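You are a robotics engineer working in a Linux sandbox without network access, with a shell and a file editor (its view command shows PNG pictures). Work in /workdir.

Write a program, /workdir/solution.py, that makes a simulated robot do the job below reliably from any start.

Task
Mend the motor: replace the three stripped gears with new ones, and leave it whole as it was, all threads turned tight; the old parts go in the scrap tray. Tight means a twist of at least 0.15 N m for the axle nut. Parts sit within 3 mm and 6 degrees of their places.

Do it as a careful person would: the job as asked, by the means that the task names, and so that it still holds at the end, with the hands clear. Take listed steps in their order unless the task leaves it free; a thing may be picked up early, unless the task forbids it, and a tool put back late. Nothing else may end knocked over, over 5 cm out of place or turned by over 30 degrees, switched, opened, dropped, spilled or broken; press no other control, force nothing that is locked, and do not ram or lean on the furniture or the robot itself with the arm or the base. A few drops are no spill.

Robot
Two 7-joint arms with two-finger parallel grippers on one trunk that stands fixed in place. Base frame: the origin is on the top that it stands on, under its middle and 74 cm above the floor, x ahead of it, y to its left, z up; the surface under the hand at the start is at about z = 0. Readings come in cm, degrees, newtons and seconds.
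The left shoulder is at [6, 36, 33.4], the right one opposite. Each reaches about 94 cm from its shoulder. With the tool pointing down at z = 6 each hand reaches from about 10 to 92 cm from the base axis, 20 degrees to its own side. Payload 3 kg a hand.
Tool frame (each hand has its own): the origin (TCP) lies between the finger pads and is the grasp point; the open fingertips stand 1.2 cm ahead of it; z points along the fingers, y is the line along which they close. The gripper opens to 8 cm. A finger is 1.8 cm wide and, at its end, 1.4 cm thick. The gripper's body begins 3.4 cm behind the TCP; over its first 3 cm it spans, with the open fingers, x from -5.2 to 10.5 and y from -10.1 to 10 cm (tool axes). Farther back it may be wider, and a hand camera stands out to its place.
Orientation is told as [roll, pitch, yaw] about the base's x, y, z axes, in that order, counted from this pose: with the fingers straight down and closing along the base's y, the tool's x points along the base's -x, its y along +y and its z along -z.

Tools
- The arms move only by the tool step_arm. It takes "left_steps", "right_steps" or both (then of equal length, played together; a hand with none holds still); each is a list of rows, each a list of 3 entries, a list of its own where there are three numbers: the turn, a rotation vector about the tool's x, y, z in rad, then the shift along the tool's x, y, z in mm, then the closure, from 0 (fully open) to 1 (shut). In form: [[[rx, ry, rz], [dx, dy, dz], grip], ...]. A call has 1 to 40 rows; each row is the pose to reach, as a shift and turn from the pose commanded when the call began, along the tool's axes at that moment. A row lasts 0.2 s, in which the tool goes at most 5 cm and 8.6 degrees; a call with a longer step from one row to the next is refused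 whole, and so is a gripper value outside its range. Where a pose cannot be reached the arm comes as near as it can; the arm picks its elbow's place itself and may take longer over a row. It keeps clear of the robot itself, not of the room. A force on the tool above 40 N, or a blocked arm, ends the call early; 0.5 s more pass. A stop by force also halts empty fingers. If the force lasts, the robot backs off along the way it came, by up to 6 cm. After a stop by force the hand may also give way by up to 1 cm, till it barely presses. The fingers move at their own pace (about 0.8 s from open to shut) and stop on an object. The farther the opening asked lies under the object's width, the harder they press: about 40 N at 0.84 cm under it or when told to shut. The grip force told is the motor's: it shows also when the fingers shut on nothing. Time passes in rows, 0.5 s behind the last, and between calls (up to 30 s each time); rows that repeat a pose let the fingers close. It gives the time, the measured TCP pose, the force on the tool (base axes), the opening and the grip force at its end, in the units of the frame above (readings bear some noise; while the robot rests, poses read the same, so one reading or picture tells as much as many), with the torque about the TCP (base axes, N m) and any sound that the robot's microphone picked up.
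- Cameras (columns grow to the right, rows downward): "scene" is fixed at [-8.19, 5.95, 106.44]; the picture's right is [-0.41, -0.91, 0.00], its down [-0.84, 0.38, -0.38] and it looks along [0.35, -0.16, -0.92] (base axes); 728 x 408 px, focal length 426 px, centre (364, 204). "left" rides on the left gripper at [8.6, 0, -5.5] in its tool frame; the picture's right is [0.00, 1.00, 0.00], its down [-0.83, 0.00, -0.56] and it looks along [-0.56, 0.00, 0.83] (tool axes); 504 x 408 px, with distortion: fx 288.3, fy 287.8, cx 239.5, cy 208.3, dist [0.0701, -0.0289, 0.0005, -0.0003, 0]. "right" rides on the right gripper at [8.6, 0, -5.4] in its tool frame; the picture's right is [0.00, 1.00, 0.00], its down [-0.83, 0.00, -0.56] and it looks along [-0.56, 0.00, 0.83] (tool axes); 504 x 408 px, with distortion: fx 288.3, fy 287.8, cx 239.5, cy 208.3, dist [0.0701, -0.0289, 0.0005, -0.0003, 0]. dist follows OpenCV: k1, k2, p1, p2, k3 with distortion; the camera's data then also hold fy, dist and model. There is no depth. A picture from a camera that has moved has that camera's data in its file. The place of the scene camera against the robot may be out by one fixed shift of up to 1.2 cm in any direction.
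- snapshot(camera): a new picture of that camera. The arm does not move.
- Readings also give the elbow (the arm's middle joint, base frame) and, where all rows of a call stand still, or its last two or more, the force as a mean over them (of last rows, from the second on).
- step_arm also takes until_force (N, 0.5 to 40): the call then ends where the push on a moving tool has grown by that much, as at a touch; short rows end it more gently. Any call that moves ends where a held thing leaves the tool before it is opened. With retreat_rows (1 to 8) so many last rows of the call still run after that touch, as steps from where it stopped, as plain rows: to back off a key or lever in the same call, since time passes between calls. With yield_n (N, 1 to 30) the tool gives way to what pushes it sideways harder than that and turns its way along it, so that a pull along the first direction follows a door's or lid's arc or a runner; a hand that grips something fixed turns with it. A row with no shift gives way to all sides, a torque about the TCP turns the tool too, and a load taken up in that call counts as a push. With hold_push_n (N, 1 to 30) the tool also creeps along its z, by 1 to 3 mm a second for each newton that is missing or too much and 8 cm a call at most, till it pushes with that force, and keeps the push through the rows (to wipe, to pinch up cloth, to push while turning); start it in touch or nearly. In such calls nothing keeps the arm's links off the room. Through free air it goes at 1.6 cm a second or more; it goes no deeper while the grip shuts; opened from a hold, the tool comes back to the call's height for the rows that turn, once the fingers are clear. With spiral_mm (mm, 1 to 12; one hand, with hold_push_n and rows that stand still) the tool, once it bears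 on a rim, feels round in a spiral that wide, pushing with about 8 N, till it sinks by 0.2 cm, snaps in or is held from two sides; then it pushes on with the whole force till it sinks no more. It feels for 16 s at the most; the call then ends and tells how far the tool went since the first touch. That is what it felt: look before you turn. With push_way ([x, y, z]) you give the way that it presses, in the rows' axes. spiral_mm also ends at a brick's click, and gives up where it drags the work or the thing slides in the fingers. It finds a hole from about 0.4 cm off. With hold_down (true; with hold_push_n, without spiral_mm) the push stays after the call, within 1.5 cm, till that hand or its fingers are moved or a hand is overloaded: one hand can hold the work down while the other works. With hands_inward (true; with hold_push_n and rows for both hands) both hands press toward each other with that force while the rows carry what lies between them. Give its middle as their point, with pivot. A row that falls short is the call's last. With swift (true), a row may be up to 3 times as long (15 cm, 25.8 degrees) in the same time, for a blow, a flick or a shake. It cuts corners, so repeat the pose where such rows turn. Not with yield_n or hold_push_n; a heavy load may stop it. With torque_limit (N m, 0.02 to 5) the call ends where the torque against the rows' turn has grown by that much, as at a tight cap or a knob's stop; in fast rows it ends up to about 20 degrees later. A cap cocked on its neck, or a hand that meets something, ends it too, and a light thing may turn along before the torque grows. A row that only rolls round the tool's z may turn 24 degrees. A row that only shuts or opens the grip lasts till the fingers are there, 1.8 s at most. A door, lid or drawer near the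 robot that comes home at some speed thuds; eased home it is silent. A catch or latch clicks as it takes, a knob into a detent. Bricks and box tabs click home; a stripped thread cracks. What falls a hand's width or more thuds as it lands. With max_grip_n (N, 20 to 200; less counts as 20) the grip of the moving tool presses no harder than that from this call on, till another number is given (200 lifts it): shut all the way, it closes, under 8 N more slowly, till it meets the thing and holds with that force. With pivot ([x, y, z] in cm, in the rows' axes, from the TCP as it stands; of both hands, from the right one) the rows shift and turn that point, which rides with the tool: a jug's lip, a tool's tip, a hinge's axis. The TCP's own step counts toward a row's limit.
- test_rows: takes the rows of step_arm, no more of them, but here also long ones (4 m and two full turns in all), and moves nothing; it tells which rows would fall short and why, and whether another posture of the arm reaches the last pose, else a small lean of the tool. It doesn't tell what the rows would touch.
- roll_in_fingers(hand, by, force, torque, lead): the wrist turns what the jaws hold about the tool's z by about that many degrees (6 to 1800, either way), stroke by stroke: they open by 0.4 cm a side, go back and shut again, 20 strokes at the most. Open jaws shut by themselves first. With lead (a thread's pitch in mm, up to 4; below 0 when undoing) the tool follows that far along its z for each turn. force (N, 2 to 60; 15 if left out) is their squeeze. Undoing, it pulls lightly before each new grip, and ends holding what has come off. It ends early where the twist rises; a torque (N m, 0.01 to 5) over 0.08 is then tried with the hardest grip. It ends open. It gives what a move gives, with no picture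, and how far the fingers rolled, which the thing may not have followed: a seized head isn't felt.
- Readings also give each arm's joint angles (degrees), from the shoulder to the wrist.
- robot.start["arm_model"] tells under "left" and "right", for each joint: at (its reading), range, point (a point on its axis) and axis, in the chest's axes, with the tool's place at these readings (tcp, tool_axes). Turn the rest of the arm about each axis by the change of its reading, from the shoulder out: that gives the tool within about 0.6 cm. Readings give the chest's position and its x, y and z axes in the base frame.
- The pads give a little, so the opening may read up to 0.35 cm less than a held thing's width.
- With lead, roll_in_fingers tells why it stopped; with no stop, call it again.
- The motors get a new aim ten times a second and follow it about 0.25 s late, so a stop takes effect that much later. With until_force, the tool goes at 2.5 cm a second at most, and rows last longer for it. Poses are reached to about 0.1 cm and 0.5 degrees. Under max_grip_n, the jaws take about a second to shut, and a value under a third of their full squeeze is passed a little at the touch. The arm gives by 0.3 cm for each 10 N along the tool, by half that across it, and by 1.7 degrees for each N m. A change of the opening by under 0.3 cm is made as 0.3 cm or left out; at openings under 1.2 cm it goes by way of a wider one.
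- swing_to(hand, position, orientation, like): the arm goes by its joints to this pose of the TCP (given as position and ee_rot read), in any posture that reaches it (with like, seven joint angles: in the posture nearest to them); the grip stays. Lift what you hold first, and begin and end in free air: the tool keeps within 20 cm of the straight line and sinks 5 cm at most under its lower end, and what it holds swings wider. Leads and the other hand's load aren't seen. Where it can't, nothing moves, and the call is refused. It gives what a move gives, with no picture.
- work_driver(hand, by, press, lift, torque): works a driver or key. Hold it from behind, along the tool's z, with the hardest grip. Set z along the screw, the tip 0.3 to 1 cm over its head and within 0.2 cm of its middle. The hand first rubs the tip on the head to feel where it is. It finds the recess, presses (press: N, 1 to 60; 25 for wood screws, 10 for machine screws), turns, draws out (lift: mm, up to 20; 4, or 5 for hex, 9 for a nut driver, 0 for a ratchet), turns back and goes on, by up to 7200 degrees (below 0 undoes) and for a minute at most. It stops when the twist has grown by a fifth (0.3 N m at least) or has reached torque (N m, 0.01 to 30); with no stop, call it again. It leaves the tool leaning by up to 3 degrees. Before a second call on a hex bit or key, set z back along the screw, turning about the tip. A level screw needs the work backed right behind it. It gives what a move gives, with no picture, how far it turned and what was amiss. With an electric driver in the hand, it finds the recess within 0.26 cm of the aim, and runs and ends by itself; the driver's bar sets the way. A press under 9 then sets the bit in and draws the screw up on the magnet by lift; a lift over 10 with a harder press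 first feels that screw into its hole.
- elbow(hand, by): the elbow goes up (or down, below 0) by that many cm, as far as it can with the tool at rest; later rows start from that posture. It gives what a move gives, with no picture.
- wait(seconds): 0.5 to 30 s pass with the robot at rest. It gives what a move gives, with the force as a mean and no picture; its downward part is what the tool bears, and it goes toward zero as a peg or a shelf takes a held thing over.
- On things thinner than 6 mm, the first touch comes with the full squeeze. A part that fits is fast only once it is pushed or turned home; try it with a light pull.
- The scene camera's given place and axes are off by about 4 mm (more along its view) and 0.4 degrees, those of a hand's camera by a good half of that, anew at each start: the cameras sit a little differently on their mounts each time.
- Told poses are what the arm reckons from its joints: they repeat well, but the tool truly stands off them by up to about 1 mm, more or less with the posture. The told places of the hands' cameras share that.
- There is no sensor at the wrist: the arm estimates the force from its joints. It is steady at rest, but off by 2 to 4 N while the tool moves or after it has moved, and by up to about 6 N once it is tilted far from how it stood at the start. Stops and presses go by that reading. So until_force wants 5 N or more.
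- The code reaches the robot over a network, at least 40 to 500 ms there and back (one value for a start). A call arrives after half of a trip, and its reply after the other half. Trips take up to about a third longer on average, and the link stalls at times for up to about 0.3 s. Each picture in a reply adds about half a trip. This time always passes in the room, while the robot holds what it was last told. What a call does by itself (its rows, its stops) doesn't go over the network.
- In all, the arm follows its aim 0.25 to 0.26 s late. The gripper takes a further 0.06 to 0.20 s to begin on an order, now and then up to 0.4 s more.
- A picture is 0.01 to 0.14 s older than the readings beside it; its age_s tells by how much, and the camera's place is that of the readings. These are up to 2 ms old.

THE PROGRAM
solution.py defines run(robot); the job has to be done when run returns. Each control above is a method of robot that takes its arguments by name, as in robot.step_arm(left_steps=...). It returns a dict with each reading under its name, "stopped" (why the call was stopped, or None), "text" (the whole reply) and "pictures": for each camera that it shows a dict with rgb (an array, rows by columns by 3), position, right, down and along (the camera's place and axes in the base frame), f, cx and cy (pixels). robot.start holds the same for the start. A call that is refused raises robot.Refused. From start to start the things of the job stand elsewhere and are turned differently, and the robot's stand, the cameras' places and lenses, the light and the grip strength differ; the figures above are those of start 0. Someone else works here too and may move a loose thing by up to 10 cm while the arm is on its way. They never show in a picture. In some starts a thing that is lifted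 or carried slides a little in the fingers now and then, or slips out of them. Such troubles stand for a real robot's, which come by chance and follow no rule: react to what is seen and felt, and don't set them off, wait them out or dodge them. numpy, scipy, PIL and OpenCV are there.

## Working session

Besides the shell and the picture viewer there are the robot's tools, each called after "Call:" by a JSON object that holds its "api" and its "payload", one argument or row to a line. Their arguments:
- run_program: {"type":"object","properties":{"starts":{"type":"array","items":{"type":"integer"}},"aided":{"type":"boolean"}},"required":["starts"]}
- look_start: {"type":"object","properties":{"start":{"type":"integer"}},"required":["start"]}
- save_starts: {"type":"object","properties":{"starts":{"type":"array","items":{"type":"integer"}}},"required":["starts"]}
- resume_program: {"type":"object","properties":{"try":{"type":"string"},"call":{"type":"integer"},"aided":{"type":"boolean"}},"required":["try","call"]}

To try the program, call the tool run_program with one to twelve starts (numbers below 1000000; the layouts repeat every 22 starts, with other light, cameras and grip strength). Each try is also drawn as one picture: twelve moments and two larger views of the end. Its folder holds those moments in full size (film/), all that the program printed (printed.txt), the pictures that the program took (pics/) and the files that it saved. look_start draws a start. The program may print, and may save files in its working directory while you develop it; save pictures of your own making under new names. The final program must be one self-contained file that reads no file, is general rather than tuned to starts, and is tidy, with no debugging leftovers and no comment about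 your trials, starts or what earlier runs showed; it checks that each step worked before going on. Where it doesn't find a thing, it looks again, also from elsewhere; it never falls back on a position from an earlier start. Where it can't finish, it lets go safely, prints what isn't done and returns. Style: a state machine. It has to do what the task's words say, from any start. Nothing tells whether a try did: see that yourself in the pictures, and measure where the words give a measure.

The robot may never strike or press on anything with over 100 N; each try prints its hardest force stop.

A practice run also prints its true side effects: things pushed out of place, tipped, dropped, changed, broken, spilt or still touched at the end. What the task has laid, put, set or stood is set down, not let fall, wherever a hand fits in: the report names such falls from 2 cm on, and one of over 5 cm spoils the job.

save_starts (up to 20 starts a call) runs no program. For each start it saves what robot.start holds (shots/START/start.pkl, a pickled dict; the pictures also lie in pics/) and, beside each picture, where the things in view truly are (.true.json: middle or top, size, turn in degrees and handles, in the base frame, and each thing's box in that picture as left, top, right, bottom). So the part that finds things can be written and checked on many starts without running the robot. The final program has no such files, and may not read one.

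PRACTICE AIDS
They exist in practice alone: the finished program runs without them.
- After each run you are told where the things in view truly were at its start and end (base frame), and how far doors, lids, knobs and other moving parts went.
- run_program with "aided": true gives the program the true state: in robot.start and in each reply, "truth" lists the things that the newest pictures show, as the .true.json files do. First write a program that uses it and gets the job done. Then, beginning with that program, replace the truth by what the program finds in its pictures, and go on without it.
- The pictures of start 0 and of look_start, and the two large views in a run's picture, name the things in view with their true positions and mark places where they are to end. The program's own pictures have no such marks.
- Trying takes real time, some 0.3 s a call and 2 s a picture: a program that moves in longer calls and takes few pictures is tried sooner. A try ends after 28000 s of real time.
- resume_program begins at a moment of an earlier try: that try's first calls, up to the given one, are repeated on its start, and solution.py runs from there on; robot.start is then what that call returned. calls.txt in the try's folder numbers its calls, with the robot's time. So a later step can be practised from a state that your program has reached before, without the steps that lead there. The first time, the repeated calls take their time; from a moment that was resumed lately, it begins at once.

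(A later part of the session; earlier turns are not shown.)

Call:
{"api": "run_program", "payload": {
  "starts": [252,253,254,255,256,257,258,259,260,261,262,244],
  "aided": true
}}

```text
start 252: the program ran to its end; ended at 962 s after 405 calls; force stops 0; side effects: none; picture: runs/037_start252/film.png
truly, at the start (base frame, cm): planet gear middle [20.5, -3.2, 2.9], turned -80.0 degrees; planet gear middle [21.8, -10.6, 2.9], turned -49.0 degrees; planet gear middle [23.2, -18.0, 2.9], turned -18.0 degrees; hub shell middle [15.0, 12.0, 9.0], turned -90.0 degrees; axle nut middle [15.0, 12.0, 14.9], turned -90.0 degrees; mot scrap top [25.0, 32.9, 0.4], turned -92.0 degrees; hub motor leaflet middle [43.3, 12.2, 13.3], turned -90.0 degrees; yellow t-shirt middle [33.1, 64.1, 3.5], its own corners (two of the hem, then the upper outer ends) [[27.1, 61.7, 0.1], [32.2, 66.4, 0.1], [43.9, 63.1, 0.1], [35.5, 60.3, 0.1]], the middle of its top edge [34.7, 61.9, 7.6], 17% lying open
truly, at the end (base frame, cm): planet gear middle [11.6, 12.0, 8.9], turned -6.0 degrees; planet gear middle [16.7, 9.1, 8.9], turned 154.0 degrees; planet gear middle [16.7, 14.9, 8.9], turned 7.0 degrees; hub shell middle [15.0, 12.0, 9.0], turned -90.0 degrees; axle spacer middle [15.0, 12.0, 13.6], turned -110.0 degrees; axle nut middle [15.0, 12.0, 14.9], turned 7.0 degrees; stripped gear middle [27.0, 35.2, 1.0], turned -164.0 degrees; stripped gear middle [25.1, 30.6, 1.0], turned 21.0 degrees; stripped gear middle [25.2, 30.4, 2.2], turned 120.0 degrees; mot scrap top [25.0, 32.9, 0.4], turned -92.0 degrees; scrap tray middle [25.0, 32.9, 1.5], turned -92.0 degrees; hub motor leaflet middle [43.3, 12.2, 13.3], turned -90.0 degrees; hub motor core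 middle [15.0, 12.0, 8.0], turned -90.0 degrees; yellow t-shirt middle [33.1, 64.1, 3.5], its own corners (two of the hem, then the upper outer ends) [[27.1, 61.7, 0.1], [32.2, 66.4, 0.1], [43.9, 63.1, 0.1], [35.5, 60.3, 0.1]], the middle of its top edge [34.7, 61.9, 7.6], 17% lying open
SPIRAL new gear [ 0.02  0.03 -0.13  0.11  0.09 -0.18]
The motor is mended.

start 253: the program ran to its end; ended at 965 s after 383 calls; force stops 0; side effects: none; picture: runs/037_start253/film.png
truly, at the start (base frame, cm): planet gear middle [23.5, -13.9, 2.9], turned -90.0 degrees; planet gear middle [23.5, -21.4, 2.9], turned -59.0 degrees; planet gear middle [23.6, -28.9, 2.9], turned -28.0 degrees; hub shell middle [15.0, 2.0, 9.0], turned -90.0 degrees; axle nut middle [15.0, 2.0, 14.9], turned -90.0 degrees; mot scrap top [25.9, 27.8, 0.4], turned -91.0 degrees; hub motor leaflet middle [45.6, 1.9, 13.3], turned -85.0 degrees; scrap tray middle [25.9, 27.8, 1.5], turned -91.0 degrees
truly, at the end (base frame, cm): hub shell middle [15.0, 2.0, 9.0], turned -90.0 degrees; axle nut middle [15.0, 2.0, 14.9], turned 133.0 degrees; stripped gear middle [27.5, 25.5, 1.0], turned 0.0 degrees; stripped gear middle [26.0, 21.2, 1.0], turned -89.0 degrees; stripped gear middle [25.8, 30.5, 1.0], turned -35.0 degrees; mot scrap top [25.9, 27.8, 0.4], turned -91.0 degrees; scrap tray middle [25.9, 27.8, 1.5], turned -91.0 degrees; hub motor core middle [15.0, 2.0, 8.0], turned -90.0 degrees; hub motor leaflet middle [45.6, 1.9, 13.3], turned -85.0 degrees; yellow t-shirt middle [33.1, 54.1, 3.5], its own corners (two of the hem, then the upper outer ends) [[27.1, 51.7, 0.1], [32.2, 56.4, 0.1], [43.9, 53.1, 0.1], [35.6, 50.2, 0.1]], the middle of its top edge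 [34.7, 51.9, 7.6], 17% lying open
SPIRAL spacer [ 0.04  0.01 -0.14 -0.   -0.21  0.  ]
The motor is mended.

start 254: the program ran to its end; ended at 1032 s after 431 calls; force stops 0; side effects: none; picture: runs/037_start254/film.png
truly, at the start (base frame, cm): planet gear middle [25.3, -13.2, 2.9], turned -115.0 degrees; planet gear middle [22.1, -20.0, 2.9], turned -84.0 degrees; planet gear middle [18.9, -26.7, 2.9], turned -53.0 degrees; hub shell middle [15.0, 2.0, 9.0], turned -90.0 degrees; axle nut middle [15.0, 2.0, 14.9], turned -90.0 degrees; mot scrap top [22.1, 25.6, 0.4], turned -116.0 degrees; hub motor leaflet middle [45.1, 2.6, 13.3], turned -93.0 degrees
truly, at the end (base frame, cm): hub shell middle [15.0, 2.0, 9.0], turned -90.0 degrees; axle nut middle [15.0, 2.0, 14.9], turned 72.0 degrees; stripped gear middle [25.5, 26.3, 1.0], turned -30.0 degrees; stripped gear middle [21.2, 21.0, 1.0], turned -61.0 degrees; stripped gear middle [19.8, 26.6, 1.0], turned -21.0 degrees; mot scrap top [22.1, 25.6, 0.4], turned -116.0 degrees; scrap tray middle [22.1, 25.6, 1.5], turned -116.0 degrees; hub motor core middle [15.0, 2.0, 8.0], turned -90.0 degrees; hub motor leaflet middle [45.1, 2.6, 13.3], turned -93.0 degrees; gear board middle [22.1, -20.0, 1.5], turned -115.0 degrees; yellow t-shirt middle [33.1, 54.1, 3.5], its own corners (two of the hem, then the upper outer ends) [[27.1, 51.7, 0.1], [32.2, 56.4, 0.1], [43.9, 53.1, 0.1], [35.6, 50.2, 0.1]], the middle of its top edge [34.7, 51.9, 7.6], 17% lying open
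FOUND [34.51 28.83  0.    0.    0.    0.  ]
The motor is mended.

start 255: the program ran to its end; ended at 1056 s after 415 calls; force stops 0; side effects: none; picture: runs/037_start255/film.png
truly, at the start (base frame, cm): planet gear middle [27.0, -25.3, 2.9], turned -108.0 degrees; planet gear middle [24.7, -32.5, 2.9], turned -77.0 degrees; planet gear middle [22.3, -39.6, 2.9], turned -46.0 degrees; hub shell middle [15.0, -8.0, 9.0], turned -90.0 degrees; axle spacer middle [15.0, -8.0, 13.6], turned -90.0 degrees; axle nut middle [15.0, -8.0, 14.9], turned -90.0 degrees; hub motor leaflet middle [44.7, -7.0, 13.3], turned -86.0 degrees; green lead middle [30.3, -57.5, 0.3]; yellow lead middle [38.2, -57.6, 0.3]; blue lead middle [22.6, -57.6, 0.3]; white lead middle [45.9, -56.0, 0.3]; green plug middle [32.3, -67.1, 0.6], turned 0.0 degrees; yellow plug middle [36.1, -67.1, 0.6], turned 0.0 degrees; green plug middle [28.3, -67.1, 0.6], turned 0.0 degrees; yellow plug middle [40.1, -67.1, 0.6], turned 0.0 degrees; white plug middle [43.9, -65.6, 0.6], turned 0.0 degrees
truly, at the end (base frame, cm): hub shell middle [15.0, -8.0, 9.0], turned -90.0 degrees; axle spacer middle [15.0, -8.0, 13.6], turned -101.0 degrees; axle nut middle [15.0, -8.0, 14.9], turned -49.0 degrees; stripped gear middle [22.7, 10.5, 1.0], turned -15.0 degrees; stripped gear middle [18.3, 6.9, 1.0], turned -105.0 degrees; stripped gear middle [22.0, 15.6, 1.0], turned -35.0 degrees; mot scrap top [20.0, 13.9, 0.4], turned -104.0 degrees; hub motor core middle [15.0, -8.0, 8.0], turned -90.0 degrees; scrap tray middle [20.0, 13.9, 1.5], turned -104.0 degrees; hub motor leaflet middle [44.7, -7.0, 13.3], turned -86.0 degrees
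FOUND [51.56 30.73  0.    0.    0.   51.81]
The motor is mended.

start 256: the program ran to its end; ended at 1020 s after 355 calls; force stops 0; side effects: none; picture: runs/037_start256/film.png
truly, at the start (base frame, cm): planet gear middle [26.3, -21.5, 2.9], turned -103.0 degrees; planet gear middle [24.6, -28.8, 2.9], turned -72.0 degrees; planet gear middle [22.8, -36.1, 2.9], turned -41.0 degrees; hub shell middle [15.0, -8.0, 9.0], turned -90.0 degrees; axle nut middle [15.0, -8.0, 14.9], turned -90.0 degrees; mot scrap top [22.8, 16.9, 0.4], turned -92.0 degrees; hub motor leaflet middle [43.8, -4.6, 13.3], turned -89.0 degrees; white lead middle [45.9, -56.0, 0.3]; yellow lead middle [38.2, -57.6, 0.3]; green lead middle [30.3, -57.5, 0.3]; gear board middle [24.6, -28.8, 1.5], turned -103.0 degrees; white plug middle [43.9, -65.6, 0.6], turned 0.0 degrees; blue lead middle [22.6, -57.6, 0.3]; white plug middle [47.9, -65.6, 0.6], turned 0.0 degrees; yellow plug middle [40.1, -67.1, 0.6], turned 0.0 degrees; yellow plug middle [36.1, -67.1, 0.6], turned 0.0 degrees
truly, at the end (base frame, cm): hub shell middle [15.0, -8.0, 9.0], turned -90.0 degrees; axle nut middle [15.0, -8.0, 14.9], turned -108.0 degrees; stripped gear middle [22.9, 9.4, 1.0], turned -90.0 degrees; stripped gear middle [23.0, 16.5, 1.0], turned -59.0 degrees; stripped gear middle [26.6, 20.6, 1.0], turned 11.0 degrees; mot scrap top [22.8, 16.9, 0.4], turned -92.0 degrees; scrap tray middle [22.8, 16.9, 1.5], turned -92.0 degrees; hub motor core middle [15.0, -8.0, 8.0], turned -90.0 degrees; hub motor leaflet middle [43.8, -4.6, 13.3], turned -89.0 degrees; yellow t-shirt middle [33.1, 44.1, 3.5], its own corners (two of the hem, then the upper outer ends) [[27.1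, 41.7, 0.1], [32.2, 46.4, 0.1], [43.9, 43.1, 0.1], [35.6, 40.2, 0.1]], the middle of its top edge [34.7, 41.9, 7.6], 17% lying open; gear board middle [24.6, -28.8, 1.5], turned -103.0 degrees
SPIRAL spacer [ 0.01 -0.09 -0.11 -0.3  -0.    0.3 ]
The motor is mended.

start 257: the program ran to its end; ended at 953 s after 348 calls; force stops 0; side effects: none; picture: runs/037_start257/film.png
truly, at the start (base frame, cm): planet gear middle [23.2, -14.5, 2.9], turned -88.0 degrees; planet gear middle [23.5, -22.0, 2.9], turned -57.0 degrees; planet gear middle [23.7, -29.5, 2.9], turned -26.0 degrees; hub shell middle [15.0, 2.0, 9.0], turned -90.0 degrees; axle nut middle [15.0, 2.0, 14.9], turned -90.0 degrees; mot scrap top [23.5, 27.6, 0.4], turned -98.0 degrees; hub motor leaflet middle [44.0, 3.9, 13.3], turned -87.0 degrees
truly, at the end (base frame, cm): hub shell middle [15.0, 2.0, 9.0], turned -90.0 degrees; axle nut middle [15.0, 2.0, 14.9], turned 131.0 degrees; stripped gear middle [24.9, 25.0, 1.0], turned -15.0 degrees; stripped gear middle [23.0, 21.4, 1.6], turned -105.0 degrees; stripped gear middle [27.0, 31.8, 1.0], turned -6.0 degrees; mot scrap top [23.5, 27.6, 0.4], turned -98.0 degrees; scrap tray middle [23.5, 27.6, 1.5], turned -98.0 degrees; hub motor core middle [15.0, 2.0, 8.0], turned -90.0 degrees; hub motor leaflet middle [44.0, 3.9, 13.3], turned -87.0 degrees; yellow t-shirt middle [33.1, 54.1, 3.5], its own corners (two of the hem, then the upper outer ends) [[27.1, 51.7, 0.1], [32.2, 56.4, 0.1], [43.9, 53.1, 0.1], [35.6, 50.2, 0.1]], the middle of its top edge [34.7, 51.9, 7.6], 17% lying open
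SPIRAL new gear [-0.   -0.04 -0.14 -0.39 -0.02 -0.05]
The motor is mended.

start 258: the program ran to its end; ended at 958 s after 379 calls; force stops 0; side effects: none; picture: runs/037_start258/film.png
truly, at the start (base frame, cm): planet gear middle [23.4, -20.8, 2.9], turned -97.0 degrees; planet gear middle [22.4, -28.2, 2.9], turned -66.0 degrees; planet gear middle [21.5, -35.7, 2.9], turned -35.0 degrees; hub shell middle [15.0, -8.0, 9.0], turned -90.0 degrees; axle spacer middle [15.0, -8.0, 13.6], turned -90.0 degrees; axle nut middle [15.0, -8.0, 14.9], turned -90.0 degrees; hub motor leaflet middle [45.3, -7.8, 13.3], turned -86.0 degrees; white lead middle [45.9, -56.0, 0.3]; yellow lead middle [38.2, -57.6, 0.3]; green lead middle [30.3, -57.5, 0.3]; white plug middle [43.9, -65.6, 0.6], turned 0.0 degrees; white plug middle [47.9, -65.6, 0.6], turned 0.0 degrees; yellow plug middle [40.1, -67.1, 0.6], turned 0.0 degrees; yellow plug middle [36.1, -67.1, 0.6], turned 0.0 degrees; blue lead middle [22.6, -57.6, 0.3]; green plug middle [32.3, -67.1, 0.6], turned 0.0 degrees
truly, at the end (base frame, cm): hub shell middle [15.0, -8.0, 9.0], turned -90.0 degrees; axle spacer middle [15.0, -8.0, 13.6], turned -106.0 degrees; axle nut middle [15.0, -8.0, 14.9], turned -47.0 degrees; stripped gear middle [24.1, 9.8, 1.0], turned -74.0 degrees; stripped gear middle [21.1, 18.8, 1.0], turned -90.0 degrees; stripped gear middle [18.8, 12.8, 1.0], turned 26.0 degrees; mot scrap top [21.7, 16.3, 0.4], turned -70.0 degrees; scrap tray middle [21.7, 16.3, 1.5], turned -70.0 degrees; hub motor core middle [15.0, -8.0, 8.0], turned -90.0 degrees; hub motor leaflet middle [45.3, -7.8, 13.3], turned -86.0 degrees; gear board middle [22.5, -28.2, 1.5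], turned -98.0 degrees
SPIRAL new gear [ 0.07  0.08 -0.14 -0.1   0.29 -0.01]
The motor is mended.

start 259: the program ran to its end; ended at 896 s after 352 calls; force stops 0; side effects: none; picture: runs/037_start259/film.png
truly, at the start (base frame, cm): planet gear middle [22.8, -24.4, 2.9], turned -84.0 degrees; planet gear middle [23.6, -31.8, 2.9], turned -53.0 degrees; planet gear middle [24.4, -39.3, 2.9], turned -22.0 degrees; hub shell middle [15.0, -8.0, 9.0], turned -90.0 degrees; axle spacer middle [15.0, -8.0, 13.6], turned -90.0 degrees; axle nut middle [15.0, -8.0, 14.9], turned -90.0 degrees; mot scrap top [18.6, 15.3, 0.4], turned -96.0 degrees; hub motor leaflet middle [45.2, -6.9, 13.3], turned -87.0 degrees; yellow lead middle [38.2, -57.6, 0.3]; white lead middle [45.9, -56.0, 0.3]; green lead middle [30.3, -57.5, 0.3]; white plug middle [43.9, -65.6, 0.6], turned 0.0 degrees; yellow plug middle [40.1, -67.1, 0.6], turned 0.0 degrees; yellow plug middle [36.1, -67.1, 0.6], turned 0.0 degrees; white plug middle [47.9, -65.6, 0.6], turned 0.0 degrees; blue lead middle [22.6, -57.6, 0.3]
truly, at the end (base frame, cm): hub shell middle [15.0, -8.0, 9.0], turned -90.0 degrees; axle spacer middle [15.0, -8.0, 13.6], turned -50.0 degrees; axle nut middle [15.0, -8.0, 14.9], turned -107.0 degrees; stripped gear middle [18.0, 8.4, 1.0], turned -90.0 degrees; stripped gear middle [18.8, 17.5, 1.0], turned -30.0 degrees; stripped gear middle [14.4, 13.4, 1.0], turned -5.0 degrees; mot scrap top [18.6, 15.3, 0.4], turned -96.0 degrees; scrap tray middle [18.6, 15.3, 1.5], turned -96.0 degrees; hub motor core middle [15.0, -8.0, 8.0], turned -90.0 degrees; hub motor leaflet middle [45.2, -6.9, 13.3], turned -87.0 degrees
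SPIRAL new gear [ 0.05  0.04 -0.15 -0.29  0.1  -0.18]
The motor is mended.

start 260: the program ran to its end; ended at 965 s after 353 calls; force stops 0; side effects: none; picture: runs/037_start260/film.png
truly, at the start (base frame, cm): planet gear middle [25.7, -24.9, 2.9], turned -90.0 degrees; planet gear middle [25.6, -32.4, 2.9], turned -59.0 degrees; planet gear middle [25.6, -39.9, 2.9], turned -28.0 degrees; hub shell middle [15.0, -8.0, 9.0], turned -90.0 degrees; axle nut middle [15.0, -8.0, 14.9], turned -90.0 degrees; mot scrap top [24.2, 14.8, 0.4], turned -80.0 degrees; hub motor leaflet middle [44.5, -5.8, 13.3], turned -87.0 degrees; gear board middle [25.6, -32.4, 1.5], turned -90.0 degrees; green lead middle [30.3, -57.5, 0.3]; yellow lead middle [38.2, -57.6, 0.3]; white lead middle [45.9, -56.0, 0.3]; blue lead middle [22.6, -57.6, 0.3]; green plug middle [32.3, -67.1, 0.6], turned 0.0 degrees; yellow plug middle [36.1, -67.1, 0.6], turned 0.0 degrees; green plug middle [28.3, -67.1, 0.6], turned 0.0 degrees; white plug middle [43.9, -65.6, 0.6], turned 0.0 degrees
truly, at the end (base frame, cm): hub shell middle [15.0, -8.0, 9.0], turned -90.0 degrees; axle spacer middle [15.0, -8.0, 13.6], turned -49.0 degrees; axle nut middle [15.0, -8.0, 14.9], turned -49.0 degrees; stripped gear middle [26.4, 12.9, 1.0], turned 0.0 degrees; stripped gear middle [25.6, 8.0, 1.0], turned -74.0 degrees; stripped gear middle [23.9, 17.2, 1.0], turned -50.0 degrees; mot scrap top [24.2, 14.8, 0.4], turned -80.0 degrees; scrap tray middle [24.2, 14.8, 1.5], turned -80.0 degrees; hub motor core middle [15.0, -8.0, 8.0], turned -90.0 degrees; hub motor leaflet middle [44.5, -5.8, 13.3], turned -87.0 degrees; yellow t-shirt middle [33.1, 44.1, 3.5],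 its own corners (two of the hem, then the upper outer ends) [[27.1, 41.7, 0.1], [32.2, 46.4, 0.1], [43.9, 43.1, 0.1], [35.5, 40.3, 0.1]], the middle of its top edge [34.7, 41.9, 7.6], 17% lying open
CAUGHT spacer [-0.01 -0.04  0.88 -0.2  -0.31  0.  ]
The motor is mended.

start 261: the program ran to its end; ended at 901 s after 352 calls; force stops 1, the hardest at 40 N; side effects: none; picture: runs/037_start261/film.png
truly, at the start (base frame, cm): planet gear middle [25.0, -22.9, 2.9], turned -88.0 degrees; planet gear middle [25.2, -30.4, 2.9], turned -57.0 degrees; planet gear middle [25.5, -37.9, 2.9], turned -26.0 degrees; hub shell middle [15.0, -8.0, 9.0], turned -90.0 degrees; axle nut middle [15.0, -8.0, 14.9], turned -90.0 degrees; mot scrap top [19.4, 16.0, 0.4], turned -109.0 degrees; hub motor leaflet middle [45.3, -7.0, 13.3], turned -96.0 degrees; gear board middle [25.2, -30.4, 1.5], turned -88.0 degrees; yellow lead middle [38.2, -57.6, 0.3]; white lead middle [45.9, -56.0, 0.3]; green lead middle [30.3, -57.5, 0.3]; blue lead middle [22.6, -57.6, 0.3]
truly, at the end (base frame, cm): hub shell middle [15.0, -8.0, 9.0], turned -90.0 degrees; axle nut middle [15.0, -8.0, 14.9], turned -108.0 degrees; stripped gear middle [19.9, 13.0, 1.0], turned -15.0 degrees; stripped gear middle [16.9, 9.2, 1.0], turned -105.0 degrees; stripped gear middle [19.9, 18.4, 1.0], turned -80.0 degrees; mot scrap top [19.4, 16.0, 0.4], turned -109.0 degrees; scrap tray middle [19.4, 16.0, 1.5], turned -109.0 degrees; hub motor core middle [15.0, -8.0, 8.0], turned -90.0 degrees; hub motor leaflet middle [45.3, -7.0, 13.3], turned -96.0 degrees
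SPIRAL new gear [ 0.02 -0.01 -0.09  0.11  0.1  -0.24]
The motor is mended.

start 262: the program ran to its end; ended at 955 s after 406 calls; force stops 2, the hardest at 40 N; side effects: none; picture: runs/037_start262/film.png
truly, at the start (base frame, cm): planet gear middle [22.2, -13.9, 2.9], turned -98.0 degrees; planet gear middle [21.3, -21.3, 2.9], turned -67.0 degrees; planet gear middle [20.3, -28.8, 2.9], turned -36.0 degrees; hub shell middle [15.0, 2.0, 9.0], turned -90.0 degrees; axle nut middle [15.0, 2.0, 14.9], turned -90.0 degrees; mot scrap top [24.0, 25.9, 0.4], turned -94.0 degrees; hub motor leaflet middle [42.8, 4.1, 13.3], turned -90.0 degrees; white lead middle [45.9, -46.0, 0.3]
truly, at the end (base frame, cm): hub shell middle [15.0, 2.0, 9.0], turned -90.0 degrees; axle nut middle [15.0, 2.0, 14.9], turned 131.0 degrees; stripped gear middle [25.4, 22.7, 1.0], turned -1.0 degrees; stripped gear middle [23.4, 18.6, 1.0], turned -90.0 degrees; stripped gear middle [24.1, 28.1, 1.0], turned -65.0 degrees; mot scrap top [24.0, 25.9, 0.4], turned -94.0 degrees; scrap tray middle [24.0, 25.9, 1.5], turned -94.0 degrees; hub motor core middle [15.0, 2.0, 8.0], turned -90.0 degrees; hub motor leaflet middle [42.8, 4.1, 13.3], turned -90.0 degrees; yellow t-shirt middle [33.1, 54.1, 3.5], its own corners (two of the hem, then the upper outer ends) [[27.1, 51.7, 0.1], [32.2, 56.4, 0.1], [43.9, 53.1, 0.1], [35.6, 50.2, 0.1]], the middle of its top edge [34.7, 51.9, 7.6], 17% lying open; gear board middle [21.3, -21.3, 1.5], turned -98.0 degrees
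FOUND [53.81 43.98  0.    0.    0.   69.03]
The motor is mended.

start 244: the program ran to its end; ended at 2120 s after 1242 calls; force stops 0; side effects: none; picture: runs/037_start244/film.png
truly, at the start (base frame, cm): planet gear middle [23.8, -20.5, 2.9], turned -95.0 degrees; planet gear middle [23.2, -28.0, 2.9], turned -64.0 degrees; planet gear middle [22.5, -35.5, 2.9], turned -33.0 degrees; hub shell middle [15.0, -8.0, 9.0], turned -90.0 degrees; axle nut middle [15.0, -8.0, 14.9], turned -90.0 degrees; mot scrap top [22.0, 15.1, 0.4], turned -82.0 degrees; hub motor leaflet middle [44.2, -6.6, 13.3], turned -94.0 degrees; yellow lead middle [38.2, -57.6, 0.3]; green lead middle [30.3, -57.5, 0.3]; white lead middle [45.9, -56.0, 0.3]; gear board middle [23.2, -28.0, 1.5], turned -95.0 degrees; blue lead middle [22.6, -57.6, 0.3]; yellow plug middle [36.1, -67.1, 0.6], turned 0.0 degrees; green plug middle [32.3, -67.1, 0.6], turned 0.0 degrees; white plug middle [43.9, -65.6, 0.6], turned 0.0 degrees; yellow plug middle [40.1, -67.1, 0.6], turned 0.0 degrees
truly, at the end (base frame, cm): planet gear middle [11.6, -8.0, 8.9], turned -33.0 degrees; planet gear middle [16.7, -10.9, 8.9], turned 6.0 degrees; planet gear middle [22.5, -35.5, 2.9], turned -32.0 degrees; retaining plate middle [53.8, 45.2, 0.7], turned -15.0 degrees; hub shell middle [50.2, 31.9, 4.0], turned 26.0 degrees; axle nut middle [38.1, 24.0, 0.6], turned -36.0 degrees; stripped gear middle [22.5, 10.1, 1.0], turned -39.0 degrees; stripped gear middle [23.6, 15.1, 1.0], turned -13.0 degrees; stripped gear middle [21.3, 20.0, 1.0], turned -64.0 degrees; mot scrap top [22.0, 15.1, 0.4], turned -82.0 degrees; yellow t-shirt middle [33.1, 44.1, 3.5], its own corners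 (two of the hem, then the upper outer ends) [[27.1, 41.7, 0.1], [32.2, 46.4, 0.1], [43.9, 43.1, 0.1], [35.5, 40.3, 0.1]], the middle of its top edge [34.6, 41.6, 7.5], 17% lying open; scrap tray middle [22.0, 15.1, 1.5], turned -82.0 degrees; hub motor leaflet middle [44.2, -6.6, 13.3], turned -94.0 degrees
search: new gear not found
Not done: fit new gear, fit retaining plate, fit hub shell, fit spacer, fit axle nut
```

```bash
cd /workdir && ls && ls runs | tail -30 && cat dev/sum.sh dev/lg.sh && wc src/*.py
```

```text
__pycache__
build.sh
dev
pics
runs
shots
solution.py
src
src_v1
src_v2
src_v3
src_v4
src_v5
src_v6
start0
v
035_start226
035_start227
035_start228
035_start229
035_start230
035_start231
036_start240
036_start241
036_start242
036_start243
036_start244
036_start245
036_start246
036_start247
036_start248
036_start249
036_start250
036_start251
037_start244
037_start252
037_start253
037_start254
037_start255
037_start256
037_start257
037_start258
037_start259
037_start260
037_start261
037_start262
#!/bin/bash
# sum.sh runprefix : the notable lines of each log
for d in runs/$1*; do echo "== $d $(grep -c '^STATE' $d/log.txt) states, t=$(grep '^  # ' $d/log.txt | tail -1 | awk '{print $3}')"; awk '/^STATE/{s=$2" "$3} /^  # /{n=$2} !/^(  #|   pic|   test|STATE|  \.|SPIRAL)/{print "  ["n" "s"] "$0}' $d/log.txt | sed 's/np.float64//g' | cut -c1-${2:-170}; done
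#!/bin/bash
# lg.sh run from to
awk -v a=$2 -v b=$3 '/^  # /{n=$2} n>=a && n<=b' runs/$1/log.txt | grep -v '^   test' | sed "s/{'until_force': \([0-9]*\)}/uf\1/; s/stopped in row//; s/ (left hand)//; s/ (right hand)//; s/np.float64//g; s/\\['stops so far.*//" | cut -c1-${4:-170}
  159   758  5569 src/a_head.py
  204  1091  9501 src/b_arm.py
  495  3383 27156 src/c_eyes.py
  799  4788 41787 src/d_job.py
 1657 10020 84013 total
```

```bash
cd /workdir && cp -r src src_v7 && dev/sum.sh 037 200 | head -120
```

```text
== runs/037_start244 107 states, t=2120.3
  [128 lift stripped] lift: the part has left the fingers
  [135 search stripped] FOUND in motor [ 11.64  -7.96   8.31   0.     0.   180.11]
  [149 scrap stripped] scrap: the part has left the fingers
  [163 search stripped] FOUND [ 10.8    6.84   0.     0.     0.   121.72]
  [165 reach_for_loose_part stripped] reach_for_loose_part: no way leads there
  [181 search stripped] FOUND [ 10.79   6.84   0.     0.     0.   121.62]
  [221 scrap stripped] scrap: the part has left the fingers
  [234 search stripped] FOUND [24.66 -1.88  0.    0.    0.    1.02]
  [241 grasp stripped] grasp: the fingers do not get down to the part
  [256 search stripped] FOUND [ 24.6   -1.93   0.     0.     0.   120.8 ]
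  [358 lift new] lift: the part has left the fingers
  [774 search new] search: new gear not found
  [1240 search new] search: new gear not found
  [1242 withdraw new] Not done: fit new gear, fit retaining plate, fit hub shell, fit spacer, fit axle nut
  [1242 withdraw new] real seconds 3134
== runs/037_start252 116 states, t=961.9
  [169 scrap stripped] scrap: a pose is out of reach
  [405 finish ] The motor is mended.
  [405 finish ] real seconds 1633
== runs/037_start253 120 states, t=964.5
  [315 fit spacer] fit: the part has left the fingers
  [328 search spacer] FOUND [  58.34   47.27    0.      0.      0.   -107.94]
  [383 finish ] The motor is mended.
  [383 finish ] real seconds 1653
== runs/037_start254 127 states, t=1031.9
  [331 grasp spacer] grasp: the part has left the fingers
  [347 search spacer] FOUND [  34.49   28.87    0.      0.      0.   -107.97]
  [357 grasp spacer] grasp: a pose is out of reach
  [375 search spacer] FOUND [34.51 28.83  0.    0.    0.    0.  ]
  [431 finish ] The motor is mended.
  [431 finish ] real seconds 1763
== runs/037_start255 126 states, t=1055.5
  [371 fit axle] fit: the part has left the fingers
  [384 search axle] FOUND [51.56 30.73  0.    0.    0.   51.81]
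  [415 finish ] The motor is mended.
  [415 finish ] real seconds 1742
== runs/037_start256 113 states, t=1019.5
  [355 finish ] The motor is mended.
  [355 finish ] real seconds 1726
== runs/037_start257 113 states, t=952.4
  [348 finish ] The motor is mended.
  [348 finish ] real seconds 1645
== runs/037_start258 119 states, t=958.3
  [379 finish ] The motor is mended.
  [379 finish ] real seconds 1610
== runs/037_start259 113 states, t=896.0
  [352 finish ] The motor is mended.
  [352 finish ] real seconds 1653
== runs/037_start260 113 states, t=965.3
  [319 fit spacer] CAUGHT spacer [-0.01 -0.04  0.88 -0.2  -0.31  0.  ]
  [353 finish ] The motor is mended.
  [353 finish ] real seconds 1701
== runs/037_start261 113 states, t=901.4
  [35 unscrew axle] HARD roll_in_fingers [' the hardest at 40 N']
  [352 finish ] The motor is mended.
  [352 finish ] real seconds 1607
== runs/037_start262 126 states, t=955.4
  [269 fit new] HARD step_arm [' trunk or arm so far: 44 N', ' the hardest at 40 N']
  [363 fit axle] fit: the part has left the fingers
  [376 search axle] FOUND [53.81 43.98  0.    0.    0.   69.03]
  [406 finish ] The motor is mended.
  [406 finish ] real seconds 1744
```

```bash
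cd /workdir && cat src/a_head.py src/b_arm.py
```

```text
"""Mend the hub motor: take it apart, scrap the stripped gears, fit new ones and close it again.

Lengths are in cm and angles in degrees. A pose is [x, y, z, roll, pitch, yaw] in the base frame.
The pose of a part is that of the middle of its underside. The hand's frame has its origin at the
TCP and lies like the base frame when the fingers point straight down at yaw 0, so its camera
stands on its -x side and a positive pitch leans the hand away from the camera.
"""
from dataclasses import dataclass, replace
from itertools import islice, product

import cv2
import numpy as np
from scipy import ndimage
from scipy.spatial.transform import Rotation


# ---------------------------------------------------------------- geometry

def pose_at(xy, z, yaw=0.0, pitch=0.0):
    return np.array([xy[0], xy[1], z, 0.0, pitch, yaw])


def raised(pose, by):
    return pose + [0, 0, by, 0, 0, 0]


def turned(pose, by):
    return pose + [0, 0, 0, 0, 0, by]


def at_height(pose, z):
    return raised(pose, z - pose[2])


def wrap(angle, period=360.0):
    return (angle + period / 2) % period - period / 2


def heading(angle):
    angle = np.radians(angle)
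    return np.stack([np.cos(angle), np.sin(angle)], -1)


def bearing(vector):
    return np.degrees(np.arctan2(vector[..., 1], vector[..., 0]))


def distance(a, b):
    """As seen from above."""
    return np.linalg.norm(np.asarray(a)[..., :2] - np.asarray(b)[..., :2], axis=-1)


def frame(pose):
    matrix = np.eye(4)
    matrix[:3, :3] = Rotation.from_euler('xyz', pose[3:], degrees=True).as_matrix()
    matrix[:3, 3] = pose[:3]
    return matrix


def pose_of(matrix, yaw_near=0.0):
    pose = np.r_[matrix[:3, 3], Rotation.from_matrix(matrix[:3, :3]).as_euler('xyz', degrees=True)]
    pose[5] = yaw_near + wrap(pose[5] - yaw_near)
    return pose


def carried(matrix, points):
    return points @ matrix[:3, :3].T + matrix[:3, 3]


def leaned(pose, toward, by):
    """The pose with its top tipped toward a bearing."""
    matrix = frame(pose)
    matrix[:3, :3] = Rotation.from_rotvec(np.r_[by * heading(toward + 90), 0], degrees=True).as_matrix() @ matrix[:3, :3]
    return pose_of(matrix, pose[5])


def slant(matrix):
    """The angle of a frame's z axis from the upright."""
    return np.degrees(np.arccos(np.clip(matrix[2, 2], -1, 1)))


def local(pose, points):
    """Points seen from an upright thing: along its yaw, across it, and their height."""
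    along = heading(pose[5])
    offset = points[..., :2] - pose[:2]
    return offset @ along, offset @ [-along[1], along[0]], points[..., 2]


def cheapest_first(options):
    """The options of (cost, option) pairs."""
    return [option for _, option in sorted(options, key=lambda entry: entry[0])]


def line_through(poses, step, turn):
    """Evenly spaced poses on the straight lines from the first pose to the last."""
    line = []
    for start, end in zip(poses, poses[1:]):
        change = end - start
        count = max(np.linalg.norm(change[:3]) / step, np.linalg.norm(change[3:]) / turn, 1)
        line += list(np.linspace(start, end, int(np.ceil(count)) + 1)[1:])
    return line


# ---------------------------------------------------------------- the motor's parts

@dataclass(frozen=True)
class Kind:
    name: str
    radius: float
    height: float
    seat: float         # height of its underside in the motor
    entry: float        # height of its underside where its bore meets the axle or pin
    grip_height: float  # of the TCP over its underside
    width: float        # between the pads
    opening: float      # of the fingers that clears it in the motor
    leeway: tuple       # by how much less and more the hand may lean and still fit it
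    keyed: float = 0.0  # height over its seat from which it goes on only at the right yaw
    lean: float = 0.0   # pitch of the hand that keeps the gripper's body clear of the axle
    reversible: bool = False

    def middle(self, pose):
        return carried(frame(pose), np.array([0, 0, self.height / 2]))

    def rims(self):
        """Points round its underside and its top."""
        rings = (self.radius, 0), (min(self.radius, self.width / 2), self.height)
        return np.vstack([np.c_[radius * heading(np.arange(0, 360, 30)), np.full(12, z)] for radius, z in rings])

    def lowest(self, pose):
        return carried(frame(pose), self.rims())[:, 2].min()


AXLE_TOP = 15.9
SHELL_DECK = 6.53           # height of the shell's flat top over its underside
PIN_TOP = 10.3
PIN_CIRCLE = 3.375
SUN_TOP = 9.5
SUN_TEETH, GEAR_TEETH, RING_TEETH = 18, 27, 72
TOOTH = 360 / GEAR_TEETH
THREAD_PITCH_MM = 1.75

NUT = Kind('axle nut', 1.25, 1.2, 14.3, AXLE_TOP, 1.55, 1.9, 3.2, (-4, 4))
SPACER = Kind('spacer', 1.1, 1.3, 13.0, AXLE_TOP, 1.35, 2.15, 3.35, (-21, 21), reversible=True)
SHELL = Kind('hub shell', 7.0, 8.0, 5.0, AXLE_TOP - 6.0, 7.9, 3.4, 4.6, (-8, 8), keyed=1.2)
PLATE = Kind('retaining plate', 4.3, 1.4, 9.6, AXLE_TOP, 1.93, 2.85, 3.75, (-6, 6), keyed=0.7, lean=40)
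OLD_GEAR = Kind('stripped gear', 2.175, 1.2, 8.3, PIN_TOP, 1.4, 4.2, 5.4, (-4, 17), reversible=True)
NEW_GEAR = Kind('new gear', 2.175, 1.2, 8.3, PIN_TOP, 1.4, 4.2, 5.4, (-4, 17), keyed=1.2, reversible=True)

BOARD_SIZE, BOARD_TOP, PEG_SEAT = (22.0, 8.0), 1.5, 2.3
TRAY_SIZE, TRAY_RIM, TRAY_FLOOR = np.array([20.0, 13.0]), 3.0, 0.4
LEAFLET_WIDTH, LEAFLET_DEPTH, LEAFLET_HEIGHT, LEAFLET_SLOPE = 42.0, 19.3, 26.5, 1.75


class Setback(Exception):
    """A step did not work out; the job looks again and repeats it."""


class Slipped(Setback):
    """The part has left the fingers."""
# ---------------------------------------------------------------- the arms

TOOL_AXES = np.array([-1.0, 1.0, -1.0])
SIDES = {'left': 1, 'right': -1}
SHOULDERS = {name: np.array([6.0, 36.0 * side]) for name, side in SIDES.items()}
SHOULDER_HEIGHT, FOREARM_BULGE = 33.4, 8.8
SPANS = (22.0, 68.5)        # the range between shoulder and wrist, less the bulge
WRIST = np.array([0.0, 0.0, 20.7])
FULL_OPENING = 8.0


class Arm:
    """One arm. Every move is reckoned from the measured pose, which takes out its lag."""

    def __init__(self, robot, name):
        self.robot, self.name = robot, name
        self.side, self.shoulder = SIDES[name], SHOULDERS[name]
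        self.read(robot.start)
        self.opening = self.width
        self.camera_place = carried(np.linalg.inv(frame(self.pose)), np.array(robot.start['pictures'][name]['position']))
        self.mount = np.zeros(6)    # how the camera truly sits, seen from its told place
        self.greys = []             # the colours that the camera has given to the grey fingers

    def read(self, reply):
        def reading(key):
            return np.array(reply[f'{self.name}_{key}'], float)
        self.pose, self.joints = np.r_[reading('position'), reading('ee_rot')], reading('joint angles')
        wrist_yaw = bearing(self.pose[:2] - self.shoulder) + self.side * self.joints[6]
        self.pose[5] = wrist_yaw + wrap(self.pose[5] - wrist_yaw)
        self.width, self.squeeze = reading('grip_width'), reading('grip_force')
        return reply

    def easy_yaw(self, xy):
        """The yaw at which the wrist is in the middle of its range there."""
        return bearing(xy[:2] - self.shoulder) - 40 * self.side

    def yaws(self, xy, near, period=360.0):
        """The yaws, whole periods from the given one, that the wrist can take there."""
        middle = self.easy_yaw(xy)
        first = middle + wrap(near - middle, period)
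        steps = np.arange(-(360 // period), 360 // period + 1)
        return [yaw for yaw in first + period * steps if abs(yaw - middle) < 170]

    def drawn_in(self, pose):
        """The pose, moved toward the shoulder as far as the arm's length asks."""
        wrist = carried(frame(pose), WRIST)
        reach = FOREARM_BULGE + np.sqrt(max(SPANS[1] ** 2 - (wrist[2] - SHOULDER_HEIGHT) ** 2, 0))
        inward = heading(bearing(self.shoulder - wrist[:2]))
        return pose + np.r_[max(distance(wrist, self.shoulder) - reach, 0) * inward, 0, 0, 0, 0]

    def rows(self, poses):
        back = np.linalg.inv(frame(self.pose))
        grip = float(np.clip(1 - self.opening / FULL_OPENING, 0, 1))
        rows, turn = [], np.zeros(3)
        for pose in poses:
            change = back @ frame(pose)
            before, turn = turn, Rotation.from_matrix(change[:3, :3]).as_rotvec()
            if np.linalg.norm(turn - before) > np.pi:
                turn = turn * (1 - 2 * np.pi / np.linalg.norm(turn))
            rows.append([(turn * TOOL_AXES).tolist(), (10 * change[:3, 3] * TOOL_AXES).tolist(), grip])
        return {f'{self.name}_steps': rows}

    def keeping_hold(self, control, **arguments):
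        """Runs a control of the robot and notices if a held part is lost on the way."""
        holding = self.opening == 0 and self.width > 0.6
        reply = self.read(control(**arguments))
        if holding and (self.width < 0.6 or 'left the' in (reply['stopped'] or '')):
            raise Slipped('the part has left the fingers')
        return reply

    def step(self, poses, **options):
        return self.keeping_hold(self.robot.step_arm, **self.rows(poses), **options)

    def can_follow(self, path):
        line = line_through([self.pose, *path], step=100, turn=80)
        return 'every row is in reach' in self.robot.test_rows(**self.rows(line))['text']

    def move(self, *path, step=3.5):
        """Goes through free air."""
        line = line_through([self.pose, *path], step, turn=7.0)
        for first in range(0, len(line), 22):
            reply = self.step(line[first:first + 22])
            if reply['stopped'] or np.linalg.norm(self.pose[:3] - line[:first + 22][-1][:3]) > 1:
                raise Setback(reply['stopped'] or 'a pose is out of reach')

    def feel_to(self, pose, step=0.15, force=7):
        """Goes slowly till the pose is reached or the hand meets something. True at a touch."""
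        step = max(step, np.linalg.norm(pose[:3] - self.pose[:3]) / 36)
        return bool(self.step(line_through([self.pose, pose], step, turn=1.5), until_force=force)['stopped'])

    def feel_round(self, width_mm):
        """Presses down lightly and circles till what the hand holds sinks."""
        down = -frame(self.pose)[2, :3] * TOOL_AXES
        self.step([self.pose] * 3, hold_push_n=8, spiral_mm=width_mm, push_way=down.tolist())

    def set_opening(self, opening):
        self.opening = opening
        self.step([self.pose])

    def roll(self, by, **options):
        lead = THREAD_PITCH_MM if by > 0 else -THREAD_PITCH_MM
        reply = self.read(self.robot.roll_in_fingers(hand=self.name, by=by, force=30, lead=lead, **options))
        self.opening = 0 if self.squeeze > 5 else self.width
        return reply['stopped'] or ''

    def unwind(self):
        """Turns the wrist to the middle of its range."""
        self.move(pose_at(self.pose, self.pose[2], self.easy_yaw(self.pose)))

    def swing_to(self, pose, joints):
        self.keeping_hold(self.robot.swing_to, hand=self.name, position=pose[:3].tolist(),
                          orientation=wrap(pose[3:]).tolist(), like=joints)

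    @property
    def twist(self):
        """How far the upper arm has rolled out of the posture with the elbow at the top."""
        return abs(self.joints[2])

    def raise_elbow(self):
        self.keeping_hold(self.robot.elbow, hand=self.name, by=15)

    def untwist(self):
        """Swings the arm, high over the table, into a posture with all its joints far from their ends."""
        self.step(line_through([self.pose, self.drawn_in(at_height(self.pose, max(self.pose[2], 42)))], step=2.5, turn=7))
        if self.pose[2] < 24:
            raise Setback('the arm does not get clear of the table')
        spot = self.shoulder + 42 * heading(-35 * self.side)
        self.swing_to(pose_at(spot, 46, self.easy_yaw(spot)), [35, -15, 0, 115, 0, 80, -40])

    def rest(self):
        """Goes up and outward, where it leaves the whole table to the other arm."""
        self.move(at_height(self.pose, max(self.pose[2], 45)))
        self.swing_to(np.array([39, 41 * self.side, 60, -12 * self.side, 0, 0]), [20, -35, -22, 108, 0, 107, 0])


# ---------------------------------------------------------------- clearance

def hand_points(opening):
    """Points on the outside of the fingers, the gripper's body, its camera and the wrist."""
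    def block(xs, ys, zs):
        return np.stack(np.meshgrid(xs, ys, zs), -1).reshape(-1, 3)
    both = np.array([-1, 1])
    around = heading(np.arange(0, 360, 45))
    return np.vstack([
        block([-0.9, 0, 0.9], np.outer(opening / 2 + np.array([0, 0.7, 1.4]), both), [-1.2]),
        block(1.0 * both, (opening / 2 + 1.7) * both, [0.7]),
        block(1.1 * both, (opening / 2 + 2.8) * both, [2.4]),
        block(2.2 * both, np.linspace(-10.1, 10.1, 9), [3.4, 10]),
        block([5.2], 1.7 * both, [4.5, 9]),
        block([-10.5, -8, -5], 2.3 * both, [3.6, 9]),
        *[np.c_[6.5 * around, np.full(8, z)] for z in (12, 19, 26)]])


def table_top(points):
    return points[..., 2] + 3


def post(xy, radius, top):
    return lambda points: np.maximum(distance(points, xy) - radius, points[..., 2] - top)


def tray_walls(pose):
    def gap(points):
        along, across, z = local(pose, points)
        outside = np.maximum(abs(along) - TRAY_SIZE[0] / 2, abs(across) - TRAY_SIZE[1] / 2)
        return np.maximum(abs(outside + 0.2) - 0.3, z - TRAY_RIM)
    return gap


def board_slab(pegs):
    pose = pose_at(np.mean(pegs, 0), 0, bearing(pegs[-1] - pegs[0]))

    def gap(points):
        along, across, z = local(pose, points)
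        return np.max([abs(along) - BOARD_SIZE[0] / 2, abs(across) - BOARD_SIZE[1] / 2, 5 * (z - BOARD_TOP + 0.2)], 0)
    return gap


def leaflet_wedge(pose):
    def gap(points):
        depth, across, z = local(pose, points)
        face = (z - LEAFLET_SLOPE * depth) / np.hypot(1, LEAFLET_SLOPE)
        return np.max([face, abs(across) - LEAFLET_WIDTH / 2, depth - LEAFLET_DEPTH, z - LEAFLET_HEIGHT], 0)
    return gap


def riding(points, poses):
    """Where points that ride with the hand are at each of the poses."""
    turns = Rotation.from_euler('xyz', poses[:, 3:], degrees=True).as_matrix()
    return np.einsum('nij,kj->nki', turns, points) + poses[:, None, :3]


def forearm_points(arm, poses):
    """Points on the forearm's lower end, which bulges out to the right of the way the arm reaches."""
    wrists = riding(WRIST[None], poses)
    offsets = np.stack(np.meshgrid([-14, -FOREARM_BULGE, -4], [-13, -6, 4], [-5.5, 3]), -1).reshape(-1, 3)
    return riding(offsets, np.c_[wrists[:, 0], np.zeros((len(poses), 2)), bearing(wrists[:, 0, :2] - arm.shoulder)])


def cramp(arm, poses):
    """By how much the wrist comes nearer to its own shoulder, or goes farther from it, than suits the elbow."""
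    wrists = riding(WRIST[None], np.atleast_2d(poses))[:, 0]
    span = np.hypot(distance(wrists, arm.shoulder) - FOREARM_BULGE, wrists[:, 2] - SHOULDER_HEIGHT)
    return max(0.0, SPANS[0] - span.min(), span.max() - SPANS[1])
```

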